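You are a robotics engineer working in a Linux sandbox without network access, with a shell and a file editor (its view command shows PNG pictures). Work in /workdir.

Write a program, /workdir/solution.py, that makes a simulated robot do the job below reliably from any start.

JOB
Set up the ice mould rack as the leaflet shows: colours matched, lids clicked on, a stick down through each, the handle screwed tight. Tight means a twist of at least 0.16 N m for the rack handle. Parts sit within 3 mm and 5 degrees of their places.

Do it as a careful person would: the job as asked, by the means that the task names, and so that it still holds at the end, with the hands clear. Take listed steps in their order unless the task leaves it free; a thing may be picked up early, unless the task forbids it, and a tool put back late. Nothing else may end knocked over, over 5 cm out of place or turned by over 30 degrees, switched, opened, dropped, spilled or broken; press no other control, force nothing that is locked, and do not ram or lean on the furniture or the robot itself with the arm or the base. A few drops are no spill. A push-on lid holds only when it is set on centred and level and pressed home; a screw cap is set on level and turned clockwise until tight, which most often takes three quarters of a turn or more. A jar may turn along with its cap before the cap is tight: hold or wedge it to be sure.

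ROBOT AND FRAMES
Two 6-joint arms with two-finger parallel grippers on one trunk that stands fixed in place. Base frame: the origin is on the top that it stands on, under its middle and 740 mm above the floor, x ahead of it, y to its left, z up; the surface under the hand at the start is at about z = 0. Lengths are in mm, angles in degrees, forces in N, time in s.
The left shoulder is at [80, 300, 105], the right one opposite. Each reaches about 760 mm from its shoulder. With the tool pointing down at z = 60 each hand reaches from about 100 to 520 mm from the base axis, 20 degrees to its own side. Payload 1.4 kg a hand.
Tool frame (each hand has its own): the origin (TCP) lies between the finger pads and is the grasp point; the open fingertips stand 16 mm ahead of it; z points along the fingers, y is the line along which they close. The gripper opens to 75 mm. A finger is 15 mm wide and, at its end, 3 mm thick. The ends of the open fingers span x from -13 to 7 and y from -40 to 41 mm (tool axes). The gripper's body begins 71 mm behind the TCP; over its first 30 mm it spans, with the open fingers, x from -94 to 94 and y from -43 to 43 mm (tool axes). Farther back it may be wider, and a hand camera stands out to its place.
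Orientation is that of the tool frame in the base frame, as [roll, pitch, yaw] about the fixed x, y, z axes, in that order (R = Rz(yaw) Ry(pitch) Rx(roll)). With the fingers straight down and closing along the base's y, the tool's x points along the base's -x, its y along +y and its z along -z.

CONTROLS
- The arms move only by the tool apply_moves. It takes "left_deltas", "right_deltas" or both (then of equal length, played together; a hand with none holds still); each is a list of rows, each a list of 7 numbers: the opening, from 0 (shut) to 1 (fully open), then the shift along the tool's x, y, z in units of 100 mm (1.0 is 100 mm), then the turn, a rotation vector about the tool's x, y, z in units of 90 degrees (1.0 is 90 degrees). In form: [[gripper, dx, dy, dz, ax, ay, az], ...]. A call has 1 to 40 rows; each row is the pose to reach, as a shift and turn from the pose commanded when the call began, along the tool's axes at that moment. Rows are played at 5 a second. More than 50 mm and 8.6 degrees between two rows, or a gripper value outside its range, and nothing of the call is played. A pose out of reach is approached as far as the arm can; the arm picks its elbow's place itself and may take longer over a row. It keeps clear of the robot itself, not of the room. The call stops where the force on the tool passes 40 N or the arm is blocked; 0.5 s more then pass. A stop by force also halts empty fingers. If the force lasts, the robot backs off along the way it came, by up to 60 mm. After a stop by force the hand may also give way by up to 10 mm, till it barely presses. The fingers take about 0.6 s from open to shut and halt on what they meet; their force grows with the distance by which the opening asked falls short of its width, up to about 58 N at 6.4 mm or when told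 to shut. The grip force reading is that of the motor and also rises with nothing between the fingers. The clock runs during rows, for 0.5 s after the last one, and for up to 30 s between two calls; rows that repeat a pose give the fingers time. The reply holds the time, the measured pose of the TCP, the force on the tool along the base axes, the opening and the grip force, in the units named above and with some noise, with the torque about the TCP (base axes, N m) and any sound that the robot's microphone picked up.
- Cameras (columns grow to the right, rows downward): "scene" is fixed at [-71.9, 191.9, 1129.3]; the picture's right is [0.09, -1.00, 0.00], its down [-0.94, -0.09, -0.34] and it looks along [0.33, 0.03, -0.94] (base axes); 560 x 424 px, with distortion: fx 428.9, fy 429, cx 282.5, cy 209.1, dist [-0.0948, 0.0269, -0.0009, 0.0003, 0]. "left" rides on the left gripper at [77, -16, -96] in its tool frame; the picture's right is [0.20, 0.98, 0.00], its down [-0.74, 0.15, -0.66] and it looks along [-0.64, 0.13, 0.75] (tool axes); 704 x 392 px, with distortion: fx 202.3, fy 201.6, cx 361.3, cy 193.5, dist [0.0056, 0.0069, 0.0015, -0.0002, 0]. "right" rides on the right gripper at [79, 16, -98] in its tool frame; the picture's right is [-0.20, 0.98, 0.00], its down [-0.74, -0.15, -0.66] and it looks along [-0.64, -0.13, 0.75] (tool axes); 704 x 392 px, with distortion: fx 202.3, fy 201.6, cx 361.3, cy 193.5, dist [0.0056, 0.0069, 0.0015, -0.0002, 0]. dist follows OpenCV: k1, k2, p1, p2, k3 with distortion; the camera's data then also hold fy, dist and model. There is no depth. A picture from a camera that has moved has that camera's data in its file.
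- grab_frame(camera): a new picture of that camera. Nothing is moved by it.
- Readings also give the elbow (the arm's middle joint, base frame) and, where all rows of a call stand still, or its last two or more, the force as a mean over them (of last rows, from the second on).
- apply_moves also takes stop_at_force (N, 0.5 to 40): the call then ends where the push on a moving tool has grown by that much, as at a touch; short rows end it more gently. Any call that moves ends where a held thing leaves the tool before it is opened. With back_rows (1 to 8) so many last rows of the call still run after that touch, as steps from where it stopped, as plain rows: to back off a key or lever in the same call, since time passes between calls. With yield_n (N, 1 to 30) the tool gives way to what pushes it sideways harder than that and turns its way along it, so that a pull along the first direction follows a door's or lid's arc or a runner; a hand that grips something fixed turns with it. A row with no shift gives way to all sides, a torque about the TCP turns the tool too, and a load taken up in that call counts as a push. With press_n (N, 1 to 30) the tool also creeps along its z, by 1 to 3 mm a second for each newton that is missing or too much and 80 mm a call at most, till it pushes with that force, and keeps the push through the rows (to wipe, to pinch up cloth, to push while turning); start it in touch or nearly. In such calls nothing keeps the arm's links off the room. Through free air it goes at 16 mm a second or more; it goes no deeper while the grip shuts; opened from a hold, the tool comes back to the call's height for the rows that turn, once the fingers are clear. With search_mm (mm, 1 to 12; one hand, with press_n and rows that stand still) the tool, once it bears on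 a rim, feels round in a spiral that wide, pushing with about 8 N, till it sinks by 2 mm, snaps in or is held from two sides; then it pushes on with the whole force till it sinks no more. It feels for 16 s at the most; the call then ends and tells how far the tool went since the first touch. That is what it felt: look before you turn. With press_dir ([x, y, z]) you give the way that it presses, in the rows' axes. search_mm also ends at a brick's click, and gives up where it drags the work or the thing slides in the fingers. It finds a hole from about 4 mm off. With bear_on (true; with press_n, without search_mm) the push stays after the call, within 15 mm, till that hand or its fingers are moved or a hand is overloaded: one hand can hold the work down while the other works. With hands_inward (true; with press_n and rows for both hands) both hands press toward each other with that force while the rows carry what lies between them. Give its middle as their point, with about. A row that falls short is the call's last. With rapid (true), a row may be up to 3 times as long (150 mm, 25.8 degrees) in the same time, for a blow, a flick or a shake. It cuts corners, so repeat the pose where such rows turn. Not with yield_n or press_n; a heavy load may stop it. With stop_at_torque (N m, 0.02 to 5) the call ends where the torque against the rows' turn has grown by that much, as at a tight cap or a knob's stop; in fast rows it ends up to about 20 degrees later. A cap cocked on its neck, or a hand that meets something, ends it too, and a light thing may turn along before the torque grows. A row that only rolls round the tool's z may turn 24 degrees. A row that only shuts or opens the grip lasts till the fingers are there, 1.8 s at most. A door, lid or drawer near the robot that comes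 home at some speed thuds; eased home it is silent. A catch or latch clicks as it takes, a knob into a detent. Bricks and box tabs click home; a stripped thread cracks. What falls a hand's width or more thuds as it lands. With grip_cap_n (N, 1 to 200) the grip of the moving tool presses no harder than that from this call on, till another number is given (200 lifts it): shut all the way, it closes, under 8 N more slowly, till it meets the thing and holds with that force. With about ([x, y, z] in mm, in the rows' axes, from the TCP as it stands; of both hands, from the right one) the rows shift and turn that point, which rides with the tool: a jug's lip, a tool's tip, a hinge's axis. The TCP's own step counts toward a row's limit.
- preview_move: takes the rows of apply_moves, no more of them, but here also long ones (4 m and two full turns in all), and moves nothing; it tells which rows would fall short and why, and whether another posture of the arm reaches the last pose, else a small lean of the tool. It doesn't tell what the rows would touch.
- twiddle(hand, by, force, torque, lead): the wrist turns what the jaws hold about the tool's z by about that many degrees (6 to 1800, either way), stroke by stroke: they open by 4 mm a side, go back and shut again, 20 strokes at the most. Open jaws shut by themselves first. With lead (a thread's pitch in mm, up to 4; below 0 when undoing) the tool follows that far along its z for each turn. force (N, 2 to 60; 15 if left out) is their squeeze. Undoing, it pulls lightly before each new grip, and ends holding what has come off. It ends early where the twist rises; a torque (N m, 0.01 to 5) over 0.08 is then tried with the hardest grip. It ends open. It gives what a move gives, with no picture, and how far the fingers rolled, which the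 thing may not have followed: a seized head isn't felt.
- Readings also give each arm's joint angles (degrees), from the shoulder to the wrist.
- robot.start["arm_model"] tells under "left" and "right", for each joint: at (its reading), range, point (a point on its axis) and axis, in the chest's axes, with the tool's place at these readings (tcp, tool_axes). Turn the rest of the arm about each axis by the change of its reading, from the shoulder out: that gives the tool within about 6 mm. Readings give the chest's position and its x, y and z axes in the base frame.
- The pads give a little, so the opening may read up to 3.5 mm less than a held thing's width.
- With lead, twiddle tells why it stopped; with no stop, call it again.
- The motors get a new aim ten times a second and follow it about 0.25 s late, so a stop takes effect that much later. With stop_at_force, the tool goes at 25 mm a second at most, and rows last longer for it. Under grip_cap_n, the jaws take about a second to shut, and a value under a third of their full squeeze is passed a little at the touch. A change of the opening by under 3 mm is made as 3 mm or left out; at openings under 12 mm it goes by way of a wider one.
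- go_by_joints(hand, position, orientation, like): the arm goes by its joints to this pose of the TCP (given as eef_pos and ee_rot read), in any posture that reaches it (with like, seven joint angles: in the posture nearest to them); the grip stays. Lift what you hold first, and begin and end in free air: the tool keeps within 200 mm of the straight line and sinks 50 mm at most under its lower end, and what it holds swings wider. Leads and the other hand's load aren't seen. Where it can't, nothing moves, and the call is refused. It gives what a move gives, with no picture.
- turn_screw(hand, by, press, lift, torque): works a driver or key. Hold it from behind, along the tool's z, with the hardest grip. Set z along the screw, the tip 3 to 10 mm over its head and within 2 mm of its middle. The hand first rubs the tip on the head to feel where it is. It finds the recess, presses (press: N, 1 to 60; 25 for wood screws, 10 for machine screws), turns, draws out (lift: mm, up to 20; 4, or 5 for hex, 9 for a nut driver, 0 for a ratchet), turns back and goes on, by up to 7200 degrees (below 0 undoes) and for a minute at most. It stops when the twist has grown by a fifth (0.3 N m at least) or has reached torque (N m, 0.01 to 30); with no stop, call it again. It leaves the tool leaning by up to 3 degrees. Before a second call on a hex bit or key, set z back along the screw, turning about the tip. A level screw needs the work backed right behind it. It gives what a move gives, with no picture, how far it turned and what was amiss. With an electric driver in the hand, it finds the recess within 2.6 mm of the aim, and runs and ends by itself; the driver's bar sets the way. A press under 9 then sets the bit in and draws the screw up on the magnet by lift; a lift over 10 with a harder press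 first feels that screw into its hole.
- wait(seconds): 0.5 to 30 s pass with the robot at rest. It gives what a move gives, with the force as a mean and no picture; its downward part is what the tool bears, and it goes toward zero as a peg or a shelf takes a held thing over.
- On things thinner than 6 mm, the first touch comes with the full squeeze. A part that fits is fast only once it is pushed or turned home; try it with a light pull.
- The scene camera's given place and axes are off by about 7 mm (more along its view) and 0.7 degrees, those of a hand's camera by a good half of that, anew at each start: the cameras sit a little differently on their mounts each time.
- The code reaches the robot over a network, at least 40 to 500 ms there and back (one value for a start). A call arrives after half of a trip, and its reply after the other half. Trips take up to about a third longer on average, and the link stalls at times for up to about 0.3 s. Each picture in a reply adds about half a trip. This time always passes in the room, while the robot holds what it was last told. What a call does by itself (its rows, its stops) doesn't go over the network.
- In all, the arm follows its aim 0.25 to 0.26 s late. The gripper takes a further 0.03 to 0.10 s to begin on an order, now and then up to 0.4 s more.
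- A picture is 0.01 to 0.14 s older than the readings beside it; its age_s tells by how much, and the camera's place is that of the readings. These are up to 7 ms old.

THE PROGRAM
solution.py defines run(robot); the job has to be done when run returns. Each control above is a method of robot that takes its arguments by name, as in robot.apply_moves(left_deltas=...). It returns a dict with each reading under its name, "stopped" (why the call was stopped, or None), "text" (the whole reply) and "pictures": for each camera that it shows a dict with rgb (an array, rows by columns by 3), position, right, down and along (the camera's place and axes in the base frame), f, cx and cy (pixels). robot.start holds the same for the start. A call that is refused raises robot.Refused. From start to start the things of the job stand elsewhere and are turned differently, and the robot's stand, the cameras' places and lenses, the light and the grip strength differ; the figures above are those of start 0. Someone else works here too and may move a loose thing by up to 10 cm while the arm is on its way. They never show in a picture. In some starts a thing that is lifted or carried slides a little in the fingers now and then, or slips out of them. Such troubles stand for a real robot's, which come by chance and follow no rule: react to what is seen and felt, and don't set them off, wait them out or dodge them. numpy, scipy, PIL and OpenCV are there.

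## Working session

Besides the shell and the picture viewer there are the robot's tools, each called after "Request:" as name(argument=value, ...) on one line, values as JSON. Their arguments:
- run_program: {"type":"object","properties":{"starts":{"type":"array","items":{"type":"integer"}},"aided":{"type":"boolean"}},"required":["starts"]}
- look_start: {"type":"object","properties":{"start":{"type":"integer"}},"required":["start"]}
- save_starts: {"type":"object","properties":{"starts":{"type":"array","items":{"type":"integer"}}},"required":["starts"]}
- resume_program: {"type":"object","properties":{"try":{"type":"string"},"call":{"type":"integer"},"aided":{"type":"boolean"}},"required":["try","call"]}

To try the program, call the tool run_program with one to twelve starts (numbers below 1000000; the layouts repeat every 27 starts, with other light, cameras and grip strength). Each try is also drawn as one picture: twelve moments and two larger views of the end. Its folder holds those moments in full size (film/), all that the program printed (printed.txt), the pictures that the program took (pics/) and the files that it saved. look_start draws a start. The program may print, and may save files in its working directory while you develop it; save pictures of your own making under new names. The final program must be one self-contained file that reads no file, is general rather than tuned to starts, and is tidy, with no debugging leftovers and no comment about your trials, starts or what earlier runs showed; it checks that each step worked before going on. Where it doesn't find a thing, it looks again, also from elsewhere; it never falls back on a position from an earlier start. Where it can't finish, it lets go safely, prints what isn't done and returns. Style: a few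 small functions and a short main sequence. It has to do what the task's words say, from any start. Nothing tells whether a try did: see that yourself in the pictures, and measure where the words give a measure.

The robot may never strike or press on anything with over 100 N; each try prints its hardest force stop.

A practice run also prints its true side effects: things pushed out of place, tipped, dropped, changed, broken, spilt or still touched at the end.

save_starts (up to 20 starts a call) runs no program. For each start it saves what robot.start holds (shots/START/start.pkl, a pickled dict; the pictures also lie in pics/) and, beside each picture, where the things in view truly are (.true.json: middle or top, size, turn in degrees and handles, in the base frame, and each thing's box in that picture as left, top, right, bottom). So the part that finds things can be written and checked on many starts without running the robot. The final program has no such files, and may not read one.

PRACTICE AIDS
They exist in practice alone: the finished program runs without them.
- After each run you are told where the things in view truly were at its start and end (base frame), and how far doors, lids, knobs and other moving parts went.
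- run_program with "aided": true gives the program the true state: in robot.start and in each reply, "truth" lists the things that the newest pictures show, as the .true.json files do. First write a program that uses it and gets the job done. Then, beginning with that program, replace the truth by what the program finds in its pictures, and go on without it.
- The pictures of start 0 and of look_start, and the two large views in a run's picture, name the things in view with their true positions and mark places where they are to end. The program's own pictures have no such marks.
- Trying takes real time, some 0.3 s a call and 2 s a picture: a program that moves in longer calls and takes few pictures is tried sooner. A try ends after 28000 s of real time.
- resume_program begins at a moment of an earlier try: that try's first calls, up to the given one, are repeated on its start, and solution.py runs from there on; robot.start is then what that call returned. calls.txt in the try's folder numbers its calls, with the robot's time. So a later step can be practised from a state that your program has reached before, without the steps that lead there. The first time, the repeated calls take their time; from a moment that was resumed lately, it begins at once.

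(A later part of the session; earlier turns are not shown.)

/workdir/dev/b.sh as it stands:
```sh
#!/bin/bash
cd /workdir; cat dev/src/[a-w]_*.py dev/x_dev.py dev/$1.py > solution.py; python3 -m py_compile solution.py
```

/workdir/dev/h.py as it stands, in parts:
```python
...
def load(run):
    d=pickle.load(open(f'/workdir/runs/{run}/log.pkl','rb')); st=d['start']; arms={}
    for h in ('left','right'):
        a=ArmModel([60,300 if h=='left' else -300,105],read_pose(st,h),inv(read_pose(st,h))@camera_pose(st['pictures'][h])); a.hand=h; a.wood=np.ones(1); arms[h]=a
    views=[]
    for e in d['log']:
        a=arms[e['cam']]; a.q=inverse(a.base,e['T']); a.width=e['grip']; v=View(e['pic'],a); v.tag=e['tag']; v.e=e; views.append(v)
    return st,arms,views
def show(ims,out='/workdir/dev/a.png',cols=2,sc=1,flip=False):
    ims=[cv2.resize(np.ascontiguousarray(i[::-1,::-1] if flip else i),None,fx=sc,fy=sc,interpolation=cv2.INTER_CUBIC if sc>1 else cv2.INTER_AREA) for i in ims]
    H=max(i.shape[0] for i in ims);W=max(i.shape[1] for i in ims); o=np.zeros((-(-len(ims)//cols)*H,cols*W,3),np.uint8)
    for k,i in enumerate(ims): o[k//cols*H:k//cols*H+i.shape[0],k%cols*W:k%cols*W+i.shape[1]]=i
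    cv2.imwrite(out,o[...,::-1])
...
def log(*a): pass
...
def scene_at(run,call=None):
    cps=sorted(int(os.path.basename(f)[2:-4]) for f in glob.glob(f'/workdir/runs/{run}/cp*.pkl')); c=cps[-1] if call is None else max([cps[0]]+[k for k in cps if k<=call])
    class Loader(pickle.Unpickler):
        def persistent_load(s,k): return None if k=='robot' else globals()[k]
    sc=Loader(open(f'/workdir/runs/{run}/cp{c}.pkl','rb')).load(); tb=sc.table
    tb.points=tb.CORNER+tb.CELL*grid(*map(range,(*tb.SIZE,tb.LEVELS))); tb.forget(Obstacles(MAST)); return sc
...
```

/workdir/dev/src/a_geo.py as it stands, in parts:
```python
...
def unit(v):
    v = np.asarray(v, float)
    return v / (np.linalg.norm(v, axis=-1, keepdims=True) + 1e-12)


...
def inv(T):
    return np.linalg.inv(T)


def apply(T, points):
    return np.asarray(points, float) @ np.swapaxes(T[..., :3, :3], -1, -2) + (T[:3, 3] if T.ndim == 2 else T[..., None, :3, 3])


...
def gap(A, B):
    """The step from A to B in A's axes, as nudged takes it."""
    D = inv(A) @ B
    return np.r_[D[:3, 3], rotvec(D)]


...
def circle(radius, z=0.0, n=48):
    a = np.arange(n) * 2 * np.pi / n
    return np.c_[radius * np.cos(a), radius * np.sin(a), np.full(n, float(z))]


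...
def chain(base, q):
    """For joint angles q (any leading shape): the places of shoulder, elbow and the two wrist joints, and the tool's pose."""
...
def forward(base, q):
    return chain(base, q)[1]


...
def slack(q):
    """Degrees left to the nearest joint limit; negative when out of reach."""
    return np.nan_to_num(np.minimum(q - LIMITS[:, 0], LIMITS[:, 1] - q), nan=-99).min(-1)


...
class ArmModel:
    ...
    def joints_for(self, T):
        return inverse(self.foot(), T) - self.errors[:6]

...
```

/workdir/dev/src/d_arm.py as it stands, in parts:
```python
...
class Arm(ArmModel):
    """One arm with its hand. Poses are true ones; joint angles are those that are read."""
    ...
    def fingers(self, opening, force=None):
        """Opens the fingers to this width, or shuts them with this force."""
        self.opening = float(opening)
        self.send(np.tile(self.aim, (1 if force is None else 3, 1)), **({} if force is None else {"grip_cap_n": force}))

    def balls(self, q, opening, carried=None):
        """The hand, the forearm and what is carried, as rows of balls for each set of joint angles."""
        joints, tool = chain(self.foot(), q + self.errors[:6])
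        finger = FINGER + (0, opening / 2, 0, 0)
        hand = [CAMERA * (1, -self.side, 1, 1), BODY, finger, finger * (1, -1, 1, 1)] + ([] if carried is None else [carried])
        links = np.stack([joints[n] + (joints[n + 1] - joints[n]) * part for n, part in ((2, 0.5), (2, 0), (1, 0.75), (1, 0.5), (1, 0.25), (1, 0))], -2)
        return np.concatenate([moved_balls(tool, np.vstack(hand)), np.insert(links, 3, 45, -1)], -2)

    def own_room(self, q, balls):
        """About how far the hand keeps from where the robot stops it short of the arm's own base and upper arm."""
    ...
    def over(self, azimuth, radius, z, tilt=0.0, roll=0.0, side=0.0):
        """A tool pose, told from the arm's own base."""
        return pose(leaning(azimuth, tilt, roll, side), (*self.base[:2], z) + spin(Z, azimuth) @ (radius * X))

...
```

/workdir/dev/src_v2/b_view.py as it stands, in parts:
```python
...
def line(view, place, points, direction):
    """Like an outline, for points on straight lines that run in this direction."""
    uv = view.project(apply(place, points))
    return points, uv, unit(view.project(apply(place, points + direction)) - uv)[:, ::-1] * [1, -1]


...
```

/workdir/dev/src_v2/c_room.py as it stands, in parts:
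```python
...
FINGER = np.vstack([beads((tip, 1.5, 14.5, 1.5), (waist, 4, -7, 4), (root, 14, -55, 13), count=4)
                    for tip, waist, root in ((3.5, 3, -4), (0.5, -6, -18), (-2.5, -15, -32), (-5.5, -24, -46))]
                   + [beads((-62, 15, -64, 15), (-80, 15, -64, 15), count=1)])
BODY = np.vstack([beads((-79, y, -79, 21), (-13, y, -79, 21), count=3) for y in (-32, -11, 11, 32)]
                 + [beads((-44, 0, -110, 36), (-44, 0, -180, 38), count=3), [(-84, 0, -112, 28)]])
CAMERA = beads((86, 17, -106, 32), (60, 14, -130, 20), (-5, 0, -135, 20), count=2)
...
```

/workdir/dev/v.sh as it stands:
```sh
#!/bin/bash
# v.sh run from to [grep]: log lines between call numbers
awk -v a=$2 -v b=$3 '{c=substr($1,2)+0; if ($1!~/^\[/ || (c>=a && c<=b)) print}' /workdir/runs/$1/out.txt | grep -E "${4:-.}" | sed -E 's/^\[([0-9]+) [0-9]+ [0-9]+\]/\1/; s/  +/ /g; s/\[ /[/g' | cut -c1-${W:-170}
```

View /workdir/dev/a.png

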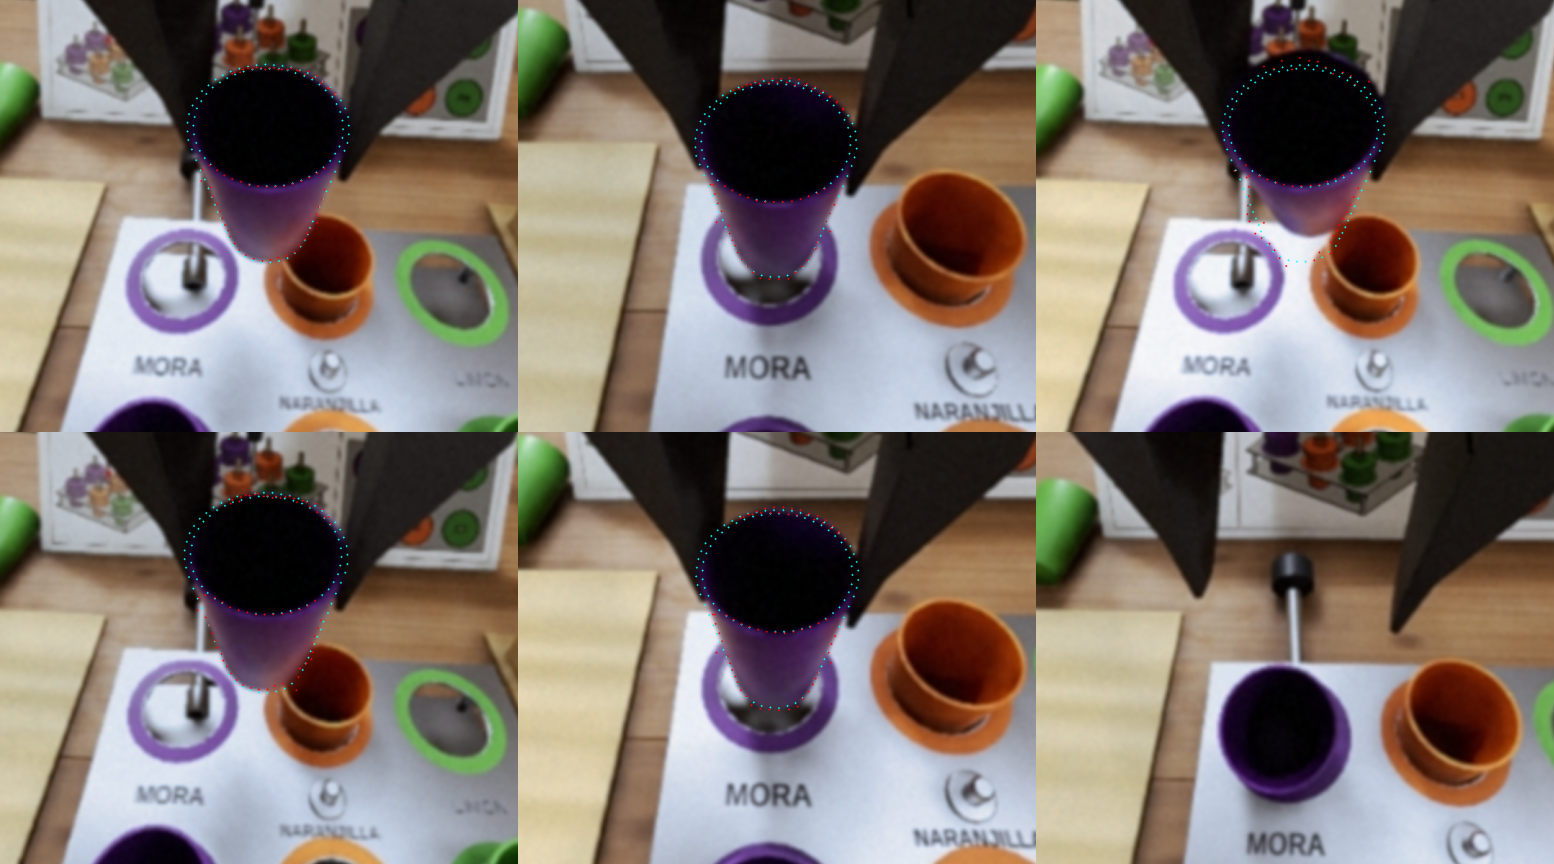

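```bash
cd /workdir/dev
cat > e12.py <<'E'
def run(robot):
    a=Arm(robot,'left'); rng=np.random.default_rng(int(os.getcwd().split('start')[-1])); rec=[]; t0=time.time()
    while len(rec)<260 and time.time()-t0<420:
        az=rng.uniform(-90,90); tilt=rng.uniform(-50,70); side=rng.uniform(-50,50); roll=rng.uniform(-115,115); z=rng.choice([rng.uniform(20,45),rng.uniform(20,200)])
        Ts=np.array([a.over(az,r,z,tilt,roll,side) for r in np.arange(330,20,-10)]); q=a.joints_for(Ts); ok=slack(q)>0.5
        own=np.where(ok,a.own_room(np.nan_to_num(q),a.balls(np.nan_to_num(q),60)),np.nan)
        idx=np.flatnonzero(ok&(own<70)&(own>-70))
        if len(idx)<3 or np.nanmin(own)>20 or np.diff(idx).max()>1 or own[idx[0]]<25: continue
        op=rng.choice([0,30,66]); rows=[[op/75,*gap(forward(a.base,a.aim),T)/np.repeat([100,90],3)] for T in Ts[idx]]
        try: o=robot.preview_move(left_deltas=np.array(rows).tolist())
        except robot.Refused as e: log('refused',e); continue
        rec.append((q[idx],op,o['text']))
        if len(rec)<4: log(own[idx],o['text'],[k for k in o])
    pickle.dump(rec,open('prev.pkl','wb'))
E
./b.sh e12
```

```text
(no output)
```

Request:
run_program(starts=[0,1,2])

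```text
start 0: the program ran to its end; ended at 59 s after 260 calls; force stops 0; side effects: none; picture: runs/017_start0/film.png
truly, at the start (base frame, mm): ice mould rack middle [298.0, 258.0, 31.0], turned -89.0 degrees; purple ice mould middle [323.0, 515.0, 43.0], turned -90.0 degrees; lolly stick middle [395.0, 75.0, 65.0], turned -90.0 degrees; purple ice mould middle [403.0, 586.0, 43.0], turned -55.0 degrees; lolly stick middle [395.0, 39.0, 65.0], turned -90.0 degrees; orange ice mould middle [57.0, 478.0, 35.0], turned 56.0 degrees; lolly stick middle [395.0, 3.0, 65.0], turned -90.0 degrees; orange ice mould middle [317.0, 441.0, 43.0], turned 131.0 degrees; lolly stick middle [395.0, -33.0, 65.0], turned -90.0 degrees; green ice mould middle [165.0, 375.0, 21.0], turned -76.0 degrees; lolly stick middle [395.0, -69.0, 65.0], turned -90.0 degrees; green ice mould middle [558.0, 547.0, 35.0], turned 142.0 degrees; lolly stick middle [395.0, -105.0, 65.0], turned -90.0 degrees; purple mould lid middle [224.0, -41.0, 21.0], turned 102.0 degrees; purple mould lid middle [323.0, -15.0, 21.0], turned -90.0 degrees; orange mould lid middle [200.0, 84.0, 18.0], turned -6.0 degrees
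truly, at the end (base frame, mm): ice mould rack middle [298.0, 258.0, 31.0], turned -89.0 degrees; purple ice mould middle [323.0, 515.0, 43.0], turned -90.0 degrees; lolly stick middle [395.0, 75.0, 65.0], turned -90.0 degrees; purple ice mould middle [403.0, 586.0, 43.0], turned -55.0 degrees; lolly stick middle [395.0, 39.0, 65.0], turned -90.0 degrees; orange ice mould middle [57.0, 478.0, 35.0], turned 56.0 degrees; lolly stick middle [395.0, 3.0, 65.0], turned -90.0 degrees; orange ice mould middle [317.0, 441.0, 43.0], turned 131.0 degrees; lolly stick middle [395.0, -33.0, 65.0], turned -90.0 degrees; green ice mould middle [165.0, 375.0, 21.0], turned -76.0 degrees; lolly stick middle [395.0, -69.0, 65.0], turned -90.0 degrees; green ice mould middle [558.0, 547.0, 35.0], turned 142.0 degrees; lolly stick middle [395.0, -105.0, 65.0], turned -90.0 degrees; purple mould lid middle [224.0, -41.0, 21.0], turned 102.0 degrees; purple mould lid middle [323.0, -15.0, 21.0], turned -90.0 degrees; orange mould lid middle [200.0, 84.0, 18.0], turned -6.0 degrees

start 1: the program ran to its end; ended at 93 s after 260 calls; force stops 0; side effects: none; picture: runs/017_start1/film.png
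truly, at the start (base frame, mm): ice mould rack middle [296.0, 238.0, 31.0], turned -90.0 degrees; purple ice mould middle [320.0, 502.0, 43.0], turned -96.0 degrees; lolly stick middle [395.0, 75.0, 65.0], turned -90.0 degrees; purple ice mould middle [238.0, 445.0, 43.0], turned -48.0 degrees; lolly stick middle [395.0, 39.0, 65.0], turned -90.0 degrees; orange ice mould middle [410.0, 571.0, 43.0], turned 146.0 degrees; lolly stick middle [395.0, 3.0, 65.0], turned -90.0 degrees; orange ice mould middle [133.0, 516.0, 35.0], turned -91.0 degrees; lolly stick middle [395.0, -33.0, 65.0], turned -90.0 degrees; green ice mould middle [149.0, 129.0, 35.0], turned -65.0 degrees; lolly stick middle [395.0, -69.0, 65.0], turned -90.0 degrees; green ice mould middle [467.0, 482.0, 21.0], turned 77.0 degrees; lolly stick middle [395.0, -105.0, 65.0], turned -90.0 degrees; purple mould lid middle [323.0, -15.0, 21.0], turned -90.0 degrees; orange mould lid middle [503.0, -100.0, 13.0], turned 127.0 degrees; orange mould lid middle [287.0, 66.0, 21.0], turned 130.0 degrees
truly, at the end (base frame, mm): ice mould rack middle [296.0, 238.0, 31.0], turned -90.0 degrees; purple ice mould middle [320.0, 502.0, 43.0], turned -96.0 degrees; lolly stick middle [395.0, 75.0, 65.0], turned -90.0 degrees; purple ice mould middle [238.0, 445.0, 43.0], turned -48.0 degrees; lolly stick middle [395.0, 39.0, 65.0], turned -90.0 degrees; orange ice mould middle [410.0, 571.0, 43.0], turned 146.0 degrees; lolly stick middle [395.0, 3.0, 65.0], turned -90.0 degrees; orange ice mould middle [133.0, 516.0, 35.0], turned -91.0 degrees; lolly stick middle [395.0, -33.0, 65.0], turned -90.0 degrees; green ice mould middle [149.0, 129.0, 35.0], turned -65.0 degrees; lolly stick middle [395.0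, -69.0, 65.0], turned -90.0 degrees; green ice mould middle [467.0, 482.0, 21.0], turned 77.0 degrees; lolly stick middle [395.0, -105.0, 65.0], turned -90.0 degrees; purple mould lid middle [323.0, -15.0, 21.0], turned -90.0 degrees; orange mould lid middle [503.0, -100.0, 13.0], turned 127.0 degrees; orange mould lid middle [287.0, 66.0, 21.0], turned 130.0 degrees

start 2: the program ran to its end; ended at 26 s after 260 calls; force stops 0; side effects: none; picture: runs/017_start2/film.png
truly, at the start (base frame, mm): ice mould rack middle [281.0, 260.0, 31.0], turned -90.0 degrees; purple ice mould middle [323.0, 515.0, 43.0], turned -90.0 degrees; lolly stick middle [395.0, 75.0, 65.0], turned -90.0 degrees; purple ice mould middle [239.0, 434.0, 43.0], turned -26.0 degrees; lolly stick middle [395.0, 39.0, 65.0], turned -90.0 degrees; orange ice mould middle [416.0, 609.0, 43.0], turned 105.0 degrees; lolly stick middle [395.0, 3.0, 65.0], turned -90.0 degrees; orange ice mould middle [47.0, 550.0, 35.0], turned 73.0 degrees; lolly stick middle [395.0, -33.0, 65.0], turned -90.0 degrees; green ice mould middle [314.0, 589.0, 43.0], turned -75.0 degrees; lolly stick middle [395.0, -69.0, 65.0], turned -90.0 degrees; green ice mould middle [208.0, 715.0, 35.0], turned 1.0 degrees; lolly stick middle [395.0, -105.0, 65.0], turned -90.0 degrees; purple mould lid middle [215.0, -155.0, 17.0], turned -54.0 degrees; purple mould lid middle [323.0, -15.0, 21.0], turned -90.0 degrees; orange mould lid middle [441.0, 108.0, 17.0], turned -99.0 degrees
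truly, at the end (base frame, mm): ice mould rack middle [281.0, 260.0, 31.0], turned -90.0 degrees; purple ice mould middle [323.0, 515.0, 43.0], turned -90.0 degrees; lolly stick middle [395.0, 75.0, 65.0], turned -90.0 degrees; purple ice mould middle [239.0, 434.0, 43.0], turned -26.0 degrees; lolly stick middle [395.0, 39.0, 65.0], turned -90.0 degrees; orange ice mould middle [416.0, 609.0, 43.0], turned 105.0 degrees; lolly stick middle [395.0, 3.0, 65.0], turned -90.0 degrees; orange ice mould middle [47.0, 550.0, 35.0], turned 73.0 degrees; lolly stick middle [395.0, -33.0, 65.0], turned -90.0 degrees; green ice mould middle [314.0, 589.0, 43.0], turned -75.0 degrees; lolly stick middle [395.0, -69.0, 65.0], turned -90.0 degrees; green ice mould middle [208.0, 715.0, 35.0], turned 1.0 degrees; lolly stick middle [395.0, -105.0, 65.0], turned -90.0 degrees; purple mould lid middle [215.0, -155.0, 17.0], turned -54.0 degrees; purple mould lid middle [323.0, -15.0, 21.0], turned -90.0 degrees; orange mould lid middle [441.0, 108.0, 17.0], turned -99.0 degrees
```

```bash
cd /workdir/runs; head -c 2500 017_start0/out.txt
```

```text
[0 0 0] [ 65.8  57.2  48.9  40.8  32.2  23.4  14.3   5.2  -3.8 -12.6 -20.9 -28.5 -36.6 -40.8 -46.9 -52.9 -58.6 -63.4] left hand would fall short: row 6, 7, 8, 9, 10, 11, 12, 13, 14, 15, 16, 17, 18 (row 6: the arm would meet the robot's body; short by 11.0 mm and 0.0 degrees; no clear posture reaches the last pose from here) ['stopped', 'text', 'left hand would fall short', 'pictures']
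[0 0 0] [ 60.7  51.   41.3  31.6  22.   12.5   3.1  -6.1 -15.  -23.5 -31.3 -37.9 -43.2] left hand would fall short: row 4, 5, 6, 7, 8, 9, 10, 11, 12, 13 (row 4: the arm would meet the robot's body; short by 6.0 mm and 0.0 degrees; no clear posture reaches the last pose from here) ['stopped', 'text', 'left hand would fall short', 'pictures']
[0 0 0] [ 68.5  58.8  49.1  39.3  29.4  19.6   9.9   0.2  -9.3 -18.4 -27.1 -34.7 -42.2 -50. ] left hand would fall short: row 6, 7, 8, 9, 10, 11, 12, 13, 14 (row 6: the arm would meet the robot's body; short by 4.0 mm and 0.0 degrees; no clear posture reaches the last pose from here) ['stopped', 'text', 'left hand would fall short', 'pictures']
```

```bash
cd /workdir/dev; cat > t35.py <<'E'
from h import *
import re,collections
a=scene_at('016_start0').arms[0]; a.errors=np.zeros(15)
B=[];OK=[];why=collections.Counter()
for s in range(3):
    for q,op,text in pickle.load(open(f'/workdir/runs/017_start{s}/prev.pkl','rb')):
        m=re.search(r'\(row (\d+): ([^;]*); short by ([\d.]+) mm and ([\d.]+)',text)
        if not m: why[text[:50]]+=1; OK.append((q,op)); continue
        n=int(m[1])-1; why[m[2]+(' first' if n==0 else '')]+=1
        if n==0 or 'body' not in m[2]: continue
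        f=min(float(m[3]),11)/10; B.append((*(q[n]+(q[n-1]-q[n])*f),op,float(m[3]),float(m[4])))
B=np.array(B); print(why); print(np.percentile(B[:,7],[0,5,25,50,75,95,100]))
own=np.array([a.own_room(b[:6],a.balls(b[:6],60)) for b in B]); print(np.percentile(own,[0,5,25,50,75,95,100]))
pickle.dump((B,OK),open('prevB.pkl','wb'))
E
python3 t35.py
```

```text
Counter({"the arm would meet the robot's body": 680, 'every row is in reach': 56, "the arm would meet the robot's body first": 28, 'joint 4 at its end (1 is at the shoulder) first': 12, 'joint 6 at its end (1 is at the shoulder) first': 3, "the arm can't take that pose from this posture": 1})
[ 4.    4.    6.    8.   10.25 13.   14.  ]
[-47.14 -17.43  -3.91   3.39  13.33  40.55  66.55]
```

```bash
cd /workdir/dev; cat > t36.py <<'E'
from h import *
from scipy.optimize import least_squares
B,OK=pickle.load(open('prevB.pkl','rb')); q=B[:,:6].copy(); az=q[:,0].copy(); q[:,0]=0
J,T=chain(np.array([0,0,105.]),q)
def seg(p,a,b):
    d=b-a; t=np.clip(((p-a)*d).sum(-1,keepdims=True)/(d*d).sum(-1,keepdims=True),0,1); return np.linalg.norm(p-a-t*d,axis=-1)
def parts(x):
    s=x[4:].reshape(-1,4); P=apply(T,s[:,:3])
    base=seg(P,np.array([x[3],0,-50.]),np.array([x[3],0,x[0]]))-s[:,3]-50
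    up=seg(P,J[0][:,None],J[1][:,None])-s[:,3]-x[1]
    return np.concatenate([base,up],1)
def res(x,soft):
    d=parts(x); return np.r_[-soft*np.log(np.exp(-(d-d.min(1,keepdims=True))/soft).sum(1))+d.min(1),0.02*(x-x0)]
rng=np.random.default_rng(0)
for K in (3,4,5,6,7):
  best=None
  for trial in range(6):
    S=np.array([[80,-16,-100,35],[0,0,0,25],[-44,0,-80,60],[-44,0,-160,40],[-20,0,-40,35],[-80,0,-80,30],[30,0,-120,30]],float)[:K]+rng.normal(0,10,(K,4))*(trial>0)
    x=x0=np.r_[80,40,0,0,S.ravel()]
    for soft in (6,2,0.3): x=least_squares(res,x,args=(soft,),loss='soft_l1',f_scale=2,max_nfev=60).x
    r=parts(x).min(1)
    if best is None or abs(r).mean()<best[0]: best=(abs(r).mean(),x,r)
  m,x,r=best; print(K,m,np.percentile(r,[0,1,5,50,95,99,100]),x[:4],x[4:].reshape(-1,4).round().tolist(),np.bincount(parts(x).argmin(1),minlength=2*K))
print([np.median(r[B[:,6]==o]) for o in (0,30,66)]); pickle.dump(x,open('selfx.pkl','wb'))
E
python3 t36.py
```

```text
3 6.8364401254935885 [-23.55 -18.73 -13.07  -0.05  16.88  25.99  39.91] [159.17 119.86  -0.   161.99] [[78.0, -19.0, -113.0, -54.0], [-26.0, 12.0, -68.0, -24.0], [-38.0, -5.0, -144.0, -32.0]] [  2 206 161 208  57  46]
4 8.804799870360126 [-36.21 -22.65 -15.4   -0.    24.61  42.26  70.15] [103.51  94.7    0.    69.86] [[78.0, -17.0, -112.0, -29.0], [27.0, 72.0, 61.0, -20.0], [-51.0, -3.0, -63.0, 30.0], [-30.0, 6.0, -267.0, 21.0]] [ 44  53 181   0 249  30  98  25]
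5 5.862098718459131 [-23.18 -18.37 -11.29   0.    14.89  25.61  36.75] [131.44 103.22  -0.   144.37] [[79.0, -18.0, -113.0, -38.0], [-64.0, -2.0, -19.0, -25.0], [-32.0, -4.0, -128.0, -22.0], [-34.0, -11.0, -185.0, -28.0], [-9.0, 42.0, -59.0, -31.0]] [  5  93 172  20  82 222   0  26  10  50]
6 5.689185058939215 [-23.12 -19.22 -12.93   0.1   14.04  22.25  36.42] [140.23  91.86  -0.   115.4 ] [[75.0, -18.0, -114.0, -26.0], [-21.0, -100.0, 77.0, -7.0], [-17.0, 52.0, -60.0, -22.0], [-23.0, -2.0, -191.0, -17.0], [30.0, -2.0, -60.0, -36.0], [-10.0, -56.0, -69.0, -28.0]] [ 47  21 125  37  59  45 183   9  62  19  16  57]
7 5.110698772368295 [-16.21 -14.15  -9.89   0.07  12.11  17.71  27.56] [148.93  98.09   0.   141.95] [[9.0, -3.0, -70.0, -35.0], [-42.0, -34.0, -5.0, -35.0], [-40.0, -33.0, -73.0, -28.0], [-9.0, -8.0, -158.0, -38.0], [-23.0, 45.0, -77.0, -30.0], [-40.0, 3.0, -138.0, -28.0], [80.0, -19.0, -113.0, -34.0]] [ 77  31  75  32  96 121   5   5   4   5  14  26   5 184]
[np.float64(-0.560843847278349), np.float64(0.4670723400688388), np.float64(0.09014857595839487)]
```

```bash
cd /workdir/dev; cat > t37.py <<'E'
from h import *
B,OK=pickle.load(open('prevB.pkl','rb')); q=B[:,:6].copy(); az=q[:,0].copy(); q[:,0]=0
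J,T=chain(np.array([0,0,105.]),q)
pts={'cam':(77,-16,-105),'tcp':(0,0,0),'body':(-40,0,-80),'wrist':(-44,0,-166)}
ims=[]
for frame in (0,1):
  for k,p in pts.items():
    P=apply(T,[p])[:,0]; im=np.full((400,380,3),255,np.uint8)
    if frame: 
        u=unit(J[1]-J[0]); d=P-J[0]; zz=(d*u).sum(1); rr=np.linalg.norm(d-u*zz[:,None],axis=1); zz=zz+105
    else: rr=np.hypot(P[:,0],P[:,1]); zz=P[:,2]
    for g in range(0,400,50): cv2.line(im,(g,0),(g,400),(220,220,220)); cv2.line(im,(0,399-g),(400,399-g),(220,220,220))
    for r_,z_,c in zip(rr,zz,q[:,1]): cv2.circle(im,(int(r_),399-int(z_)),2,(int(np.clip(128+c*2,0,255)),0,int(np.clip(128-c*2,0,255))),-1)
    cv2.putText(im,k+str(frame),(250,20),0,.6,(0,0,0)); ims.append(im)
show(ims,cols=4); print(np.percentile(q,[0,10,50,90,100],axis=0))
E
python3 t37.py
```

```text
[[   0.    -86.2   114.23  -11.83  -73.73 -115.04]
 [   0.    -49.07  129.05   37.91  -41.95  -70.22]
 [   0.    -11.66  141.13   64.25   -0.08   -1.76]
 [   0.     17.4   160.09   79.61   41.58   64.89]
 [   0.     37.12  174.48   86.86   72.07  114.66]]
```

View /workdir/dev/a.png

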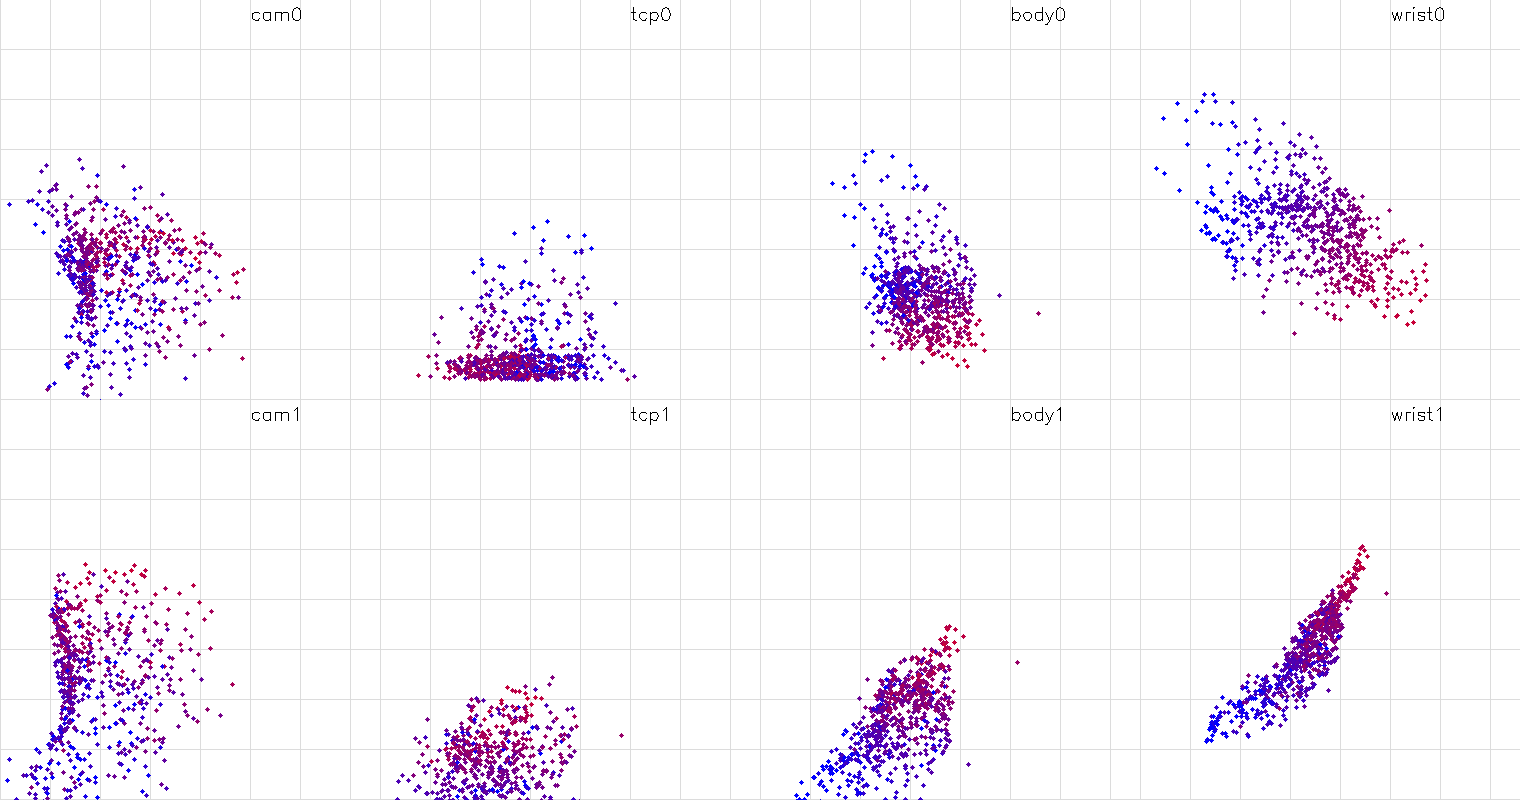

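```bash
cd /workdir/dev; cat > t36.py <<'E'
from h import *
from scipy.optimize import least_squares
B,OK=pickle.load(open('prevB.pkl','rb')); q=B[:,:6].copy(); az=q[:,0].copy(); q[:,0]=0
J,T=chain(np.array([0,0,105.]),q)
a=scene_at('016_start0').arms[0]; a.errors=np.zeros(15); a.base=np.array([0,0,105.])
def seg(p,a,b):
    d=b-a; t=np.clip(((p-a)*d).sum(-1,keepdims=True)/(d*d).sum(-1,keepdims=True),0,1); return np.linalg.norm(p-a-t*d,axis=-1),t[...,0]
for op in (0,40,75,90):
  bl=a.balls(q,op); P,R=bl[:,:-6,:3],bl[:,:-6,3]; n=len(CAMERA); grp=np.r_[[0]*n,[1]*len(BODY),[2]*(2*len(FINGER))]
  def parts(x):
    m=np.r_[x[7],x[8],0][grp]+R
    base=seg(P,np.array([0,0,-50.]),np.array([0,0,x[0]]))[0]-x[1]-m
    d,t=seg(P,J[0][:,None],J[1][:,None]); up=d-x[2]-x[3]*t-m
    sh=seg(P,J[0][:,None]+[x[9],-x[4],x[10]],J[0][:,None]+[x[9],x[5],x[10]])[0]-x[6]-m
    return np.stack([base.min(1),up.min(1),sh.min(1)],1)
  def res(x,soft):
    d=parts(x); return np.r_[-soft*np.log(np.exp(-(d-d.min(1,keepdims=True))/soft).sum(1))+d.min(1),0.02*(x-x0)]
  x=x0=np.array([70,70,45,0,20,20,50,-15,0,0,0.])
  for soft in (3,0.3): x=least_squares(res,x,args=(soft,),loss='soft_l1',f_scale=2,max_nfev=40).x
  r=parts(x).min(1); print(op,abs(r).mean(),np.percentile(r,[0,1,5,50,95,99,100]),x,np.bincount(parts(x).argmin(1)),[np.median(abs(r)[abs(az)//30==k]).round(1) for k in range(3)],[np.median(r[abs(az)//30==k]).round(1) for k in range(3)])
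  if op==75:
    for k in np.argsort(-r)[:14]: print('   ',r[k].round(),az[k].round(),q[k].round(),T[k,:3,3].round(),parts(x)[k].round())
E
python3 t36.py
```

```text
0 11.680824706555262 [-44.34 -32.37 -22.92   0.    37.2   44.46  70.09] [-50.   115.85  75.97 -32.57 -49.36  12.94  38.55 -42.68 -12.06   7.03  -1.43] [160 512   8] [np.float64(6.2), np.float64(6.7), np.float64(7.7)] [np.float64(-3.2), np.float64(-0.1), np.float64(4.1)]
40 3.984864926474039 [-18.65  -9.72  -6.3   -0.12  11.84  19.47  30.96] [ 70.    22.2   54.42 -44.9  101.54  93.01  -5.77 -22.18 -10.4  132.38 -21.69] [  1 199 480] [np.float64(2.2), np.float64(2.4), np.float64(2.9)] [np.float64(-1.0), np.float64(0.0), np.float64(1.0)]
75 11.06343593629814 [-44.12 -27.44 -18.67  -0.12  36.81  42.71  71.36] [ 84.5   68.77  50.97 -26.13   6.89  22.    46.59 -19.21  -3.93 -35.09   4.98] [360 315   5] [np.float64(5.0), np.float64(5.5), np.float64(8.1)] [np.float64(-3.2), np.float64(-0.2), np.float64(3.9)]
    71.0 -94.0 [  0.  12. 124.  48.  37. -12.] [230.  94.  20.] [ 72.  71. 111.]
    49.0 -87.0 [  0.  31. 116.  79.  13.  32.] [147.  59.  24.] [ 49.  69. 107.]
    46.0 63.0 [  0. -35. 157.  18. -27.  39.] [230. -51.  37.] [46. 57. 92.]
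    45.0 91.0 [  0. -35. 155.  21. -64.  38.] [ 191. -138.   96.] [45. 54. 91.]
    44.0 90.0 [  0.   5. 127.  70.   2. -48.] [149. -27.  37.] [44. 52. 91.]
    43.0 77.0 [  0.  15. 124.  73.  10. -44.] [141.  -3.  23.] [43. 61. 97.]
    43.0 -36.0 [  0.  16. 127.  77. -29.  58.] [119. -47.  31.] [43. 45. 75.]
    43.0 -82.0 [  0. -24. 144.  58.  61. -67.] [142. 126.  84.] [43. 50. 71.]
    42.0 -82.0 [  0. -19. 152.  13.  28.   1.] [243.  78.  23.] [42. 55. 92.]
    41.0 -70.0 [  0.  20. 120.  80. -14.  36.] [133. -15.  42.] [49. 41. 94.]
    41.0 -92.0 [  0. -13. 140.  54.   0.  48.] [158.  33.  21.] [41. 43. 65.]
    41.0 75.0 [  0.  -3. 131.  70.  20. -53.] [136.  23.  43.] [42. 41. 75.]
    41.0 84.0 [  0.  27. 114.  86.   2. -37.] [139. -20.  49.] [41. 50. 88.]
    40.0 108.0 [  0.  27. 121.  85. -32.  84.] [128. -50.  23.] [40. 54. 87.]
90 10.900995862145402 [-36.73 -24.73 -16.72  -0.1   36.44  43.61  71.29] [ 86.72  64.1   46.79 -25.91   7.57  20.85  44.11 -14.97   0.08 -35.37   3.52] [354 321   5] [np.float64(5.4), np.float64(5.9), np.float64(7.6)] [np.float64(-3.7), np.float64(-0.4), np.float64(3.1)]
```

```bash
cd /workdir/dev; cat > t36.py <<'E'
from h import *
from scipy.optimize import least_squares
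B,OK=pickle.load(open('prevB.pkl','rb')); q=B[:,:6].copy(); az=q[:,0].copy(); q[:,0]=0
J,T=chain(np.array([0,0,105.]),q); Ti=inv(T)
def sd(P,c,h):
    d=abs(P-c)-abs(h); return np.linalg.norm(np.maximum(d,0),axis=-1)+np.minimum(d.max(-1),0)
ts=np.linspace(0,1,12)
def parts(x):
    W=np.concatenate([J[0][:,None]+(J[1]-J[0])[:,None]*ts[:,None],np.broadcast_to([[x[4],0,x[5]],[0,0,30]],(len(q),2,3))],1)
    R=np.r_[x[0]+x[1]*ts,x[2],x[3]]; P=apply(Ti,W)
    return np.stack([(sd(P,b[:3],b[3:])-R) for b in x[6:].reshape(-1,6)],1)
def res(x,soft):
    d=parts(x).reshape(len(q),-1); return np.r_[-soft*np.log(np.exp(-(d-d.min(1,keepdims=True))/soft).sum(1))+d.min(1),0.03*(x-x0)]
for boxes in ([[0,0,-90,94,43,25]],[[0,0,-90,94,43,25],[-40,0,-80,40,60,20]],[[80,-16,-105,15,20,20],[-44,0,-80,45,45,20],[-44,0,-80,10,90,10]],[[80,-16,-105,15,20,20],[-44,0,-80,45,45,20],[-44,0,-80,10,90,10],[0,0,-20,10,45,30]]):
  x=x0=np.r_[50,0,60,60,20,105,np.ravel(boxes)].astype(float)
  for soft in (3,0.3): x=least_squares(res,x,args=(soft,),loss='soft_l1',f_scale=2,max_nfev=60).x
  p=parts(x); r=p.min((1,2)); print(abs(r).mean(),np.percentile(r,[0,1,5,50,95,99,100]),x[:6],x[6:].reshape(-1,6).round().tolist(),np.bincount(p.min(2).argmin(1)),np.bincount(p.min(1).argmin(1)))
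E
python3 t36.py
```

```text
8.996556451084647 [-25.05 -22.47 -16.61   0.11  25.82  34.69  44.2 ] [-144.67  104.79 -185.42 -108.42  159.58  112.04] [[-19.0, 2.0, -111.0, 214.0, 209.0, 234.0]] [680] [ 33  15  22  14  15   8  12   3  12  10  10  29 447  50]
5.449139486049586 [-27.34 -18.84  -9.34  -0.03  14.24  20.7   37.11] [ 41.69 -22.05   2.63  58.83 146.29  81.25] [[-7.0, -17.0, -114.0, 105.0, 18.0, 13.0], [-21.0, 1.0, -62.0, 35.0, 71.0, 8.0]] [300 380] [183  49  46  28  17   0   0   0   0   0   0   0 305  52]
4.480701038146942 [-19.4  -12.25  -7.89  -0.01  11.24  18.83  25.11] [ -7.92 -17.26 -17.02   0.02 134.76  94.4 ] [[75.0, -20.0, -108.0, 61.0, 59.0, 56.0], [11.0, -3.0, -69.0, 23.0, 117.0, 76.0], [-29.0, 0.0, -89.0, -26.0, 120.0, 89.0]] [217 250 213] [159  45  40  26   3   6   1   0   0   0   0   0 375  25]
3.9301175081092934 [-24.43 -11.94  -7.59  -0.16   9.82  13.63  20.76] [ 38.54 -27.85   4.87  33.43 137.03  92.7 ] [[52.0, -18.0, -113.0, 52.0, 19.0, 10.0], [-36.0, -0.0, -122.0, 26.0, 26.0, 36.0], [-32.0, -3.0, -68.0, -3.0, 62.0, 40.0], [11.0, 1.0, -56.0, 4.0, 67.0, 24.0]] [206 136 124 214] [166  37  23  25  10   1   0   0   0   0   0   0 411   7]
```

```bash
cd /workdir/dev; cat > e12.py <<'E'
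import re
def run(robot):
    a=Arm(robot,'left')
    def edge(az,z,tilt,roll,side):
        rs=np.arange(300,20,-8); Ts=np.array([a.over(az,r,z,tilt,roll,side) for r in rs]); q=a.joints_for(Ts); idx=np.flatnonzero(slack(q)>0.5)
        if len(idx)<2: return '-'
        rows=[[a.opening/75,*gap(forward(a.base,a.aim),T)/np.repeat([100,90],3)] for T in Ts[idx]]
        t=robot.preview_move(left_deltas=np.array(rows).tolist())['text']; m=re.search(r'\(row (\d+): ([^;]*); short by ([\d.]+) mm and ([\d.]+)',t)
        if not m or 'body' not in m[2]: return '<%d'%rs[idx[-1]]
        return ('>' if m[1]=='1' else '')+'%d'%(rs[idx[int(m[1])-1]]+float(m[3]))
    for op in (75,0):
        a.fingers(op); a.fingers(op); log('opening',op)
        log('roll',[(r,edge(0,30,0,r,0)) for r in range(-110,111,10)])
        for roll in (0,45,90,-90):
            log('z',roll,[(z,edge(0,z,0,roll,0)) for z in range(10,171,20)])
            log('tilt',roll,[(t,edge(0,30,t,roll,0)) for t in range(-40,61,10)])
            if op: log('side',roll,[(t,edge(0,30,0,roll,t)) for t in range(-60,61,15)])
        log('az',[(az,edge(az,30,0,0,0)) for az in range(-90,91,30)])
E
./b.sh e12
```

```text
(no output)
```

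Request:
run_program(starts=[2])

```text
start 2: the program ran to its end; ended at 30 s after 258 calls; force stops 0; side effects: none; picture: runs/018_start2/film.png
truly, at the start (base frame, mm): ice mould rack middle [281.0, 260.0, 31.0], turned -90.0 degrees; purple ice mould middle [323.0, 515.0, 43.0], turned -90.0 degrees; lolly stick middle [395.0, 75.0, 65.0], turned -90.0 degrees; purple ice mould middle [239.0, 434.0, 43.0], turned -26.0 degrees; lolly stick middle [395.0, 39.0, 65.0], turned -90.0 degrees; orange ice mould middle [416.0, 609.0, 43.0], turned 105.0 degrees; lolly stick middle [395.0, 3.0, 65.0], turned -90.0 degrees; orange ice mould middle [47.0, 550.0, 35.0], turned 73.0 degrees; lolly stick middle [395.0, -33.0, 65.0], turned -90.0 degrees; green ice mould middle [314.0, 589.0, 43.0], turned -75.0 degrees; lolly stick middle [395.0, -69.0, 65.0], turned -90.0 degrees; green ice mould middle [208.0, 715.0, 35.0], turned 1.0 degrees; lolly stick middle [395.0, -105.0, 65.0], turned -90.0 degrees; purple mould lid middle [215.0, -155.0, 17.0], turned -54.0 degrees; purple mould lid middle [323.0, -15.0, 21.0], turned -90.0 degrees; orange mould lid middle [441.0, 108.0, 17.0], turned -99.0 degrees
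truly, at the end (base frame, mm): ice mould rack middle [281.0, 260.0, 31.0], turned -90.0 degrees; purple ice mould middle [323.0, 515.0, 43.0], turned -90.0 degrees; lolly stick middle [395.0, 75.0, 65.0], turned -90.0 degrees; purple ice mould middle [239.0, 434.0, 43.0], turned -26.0 degrees; lolly stick middle [395.0, 39.0, 65.0], turned -90.0 degrees; orange ice mould middle [416.0, 609.0, 43.0], turned 105.0 degrees; lolly stick middle [395.0, 3.0, 65.0], turned -90.0 degrees; orange ice mould middle [47.0, 550.0, 35.0], turned 73.0 degrees; lolly stick middle [395.0, -33.0, 65.0], turned -90.0 degrees; green ice mould middle [314.0, 589.0, 43.0], turned -75.0 degrees; lolly stick middle [395.0, -69.0, 65.0], turned -90.0 degrees; green ice mould middle [208.0, 715.0, 35.0], turned 1.0 degrees; lolly stick middle [395.0, -105.0, 65.0], turned -90.0 degrees; purple mould lid middle [215.0, -155.0, 17.0], turned -54.0 degrees; purple mould lid middle [323.0, -15.0, 21.0], turned -90.0 degrees; orange mould lid middle [441.0, 108.0, 17.0], turned -99.0 degrees
```

```bash
cd /workdir/runs; sed "s/[',]//g; s/) (/  /g" 018_start2/out.txt
```

```text
[0 0 0] opening 75
[0 0 1] roll [(-110 142  -100 134  -90 131  -80 130  -70 128  -60 121  -50 111  -40 134  -30 154  -20 161  -10 165  0 161  10 143  20 116  30 87  40 96  50 109  60 120  70 128  80 132  90 133  100 135  110 142)]
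[0 0 1] z 0 [(10 166  30 161  50 153  70 137  90 114  110 96  130 <76  150 <108  170 <164)]
[0 0 1] tilt 0 [(-40 83  -30 100  -20 119  -10 141  0 161  10 183  20 202  30 208  40 204  50 194  60 <236)]
[0 0 1] side 0 [(-60 67  -45 136  -30 154  -15 163  0 161  15 144  30 120  45 69  60 122)]
[0 0 1] z 45 [(10 95  30 102  50 102  70 102  90 100  110 99  130 96  150 <116  170 <172)]
[0 0 2] tilt 45 [(-40 76  -30 76  -20 79  -10 90  0 102  10 113  20 120  30 130  40 149  50 175  60 <116)]
[0 0 2] side 45 [(-60 128  -45 125  -30 109  -15 88  0 102  15 110  30 112  45 111  60 105)]
[0 0 2] z 90 [(10 127  30 133  50 132  70 126  90 118  110 112  130 <108  150 <148  170 <204)]
[0 0 2] tilt 90 [(-40 87  -30 96  -20 108  -10 121  0 133  10 142  20 143  30 144  40 172  50 213  60 <84)]
[0 0 2] side 90 [(-60 107  -45 107  -30 121  -15 129  0 133  15 133  30 131  45 <236  60 -)]
[0 0 2] z -90 [(10 123  30 131  50 131  70 124  90 117  110 110  130 <108  150 <148  170 <204)]
[0 0 2] tilt -90 [(-40 86  -30 95  -20 107  -10 120  0 131  10 138  20 137  30 142  40 172  50 214  60 <84)]
[0 0 2] side -90 [(-60 -  -45 <236  -30 132  -15 133  0 131  15 126  30 120  45 109  60 109)]
[0 0 3] az [(-90 >348  -60 161  -30 161  0 161  30 161  60 161  90 161)]
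[0 0 3] opening 0
[0 0 3] roll [(-110 114  -100 108  -90 105  -80 104  -70 104  -60 102  -50 101  -40 134  -30 154  -20 161  -10 165  0 161  10 143  20 116  30 85  40 89  50 96  60 104  70 109  80 112  90 113  100 113  110 115)]
[0 0 3] z 0 [(10 166  30 161  50 153  70 137  90 114  110 96  130 <76  150 <108  170 <164)]
[0 0 3] tilt 0 [(-40 83  -30 100  -20 119  -10 141  0 161  10 183  20 202  30 208  40 204  50 194  60 <236)]
[0 0 3] z 45 [(10 91  30 92  50 90  70 86  90 81  110 77  130 <84  150 <116  170 <172)]
[0 0 4] tilt 45 [(-40 50  -30 56  -20 67  -10 78  0 92  10 106  20 119  30 130  40 149  50 175  60 <116)]
[0 0 4] z 90 [(10 112  30 113  50 107  70 92  90 79  110 <84  130 <108  150 <148  170 <204)]
[0 0 4] tilt 90 [(-40 54  -30 68  -20 83  -10 98  0 113  10 126  20 139  30 144  40 172  50 213  60 <84)]
[0 0 4] z -90 [(10 104  30 105  50 102  70 91  90 77  110 <84  130 <108  150 <148  170 <204)]
[0 0 4] tilt -90 [(-40 53  -30 66  -20 80  -10 93  0 105  10 118  20 131  30 142  40 172  50 214  60 <84)]
[0 0 4] az [(-90 >304  -60 161  -30 161  0 161  30 161  60 161  90 161)]
```

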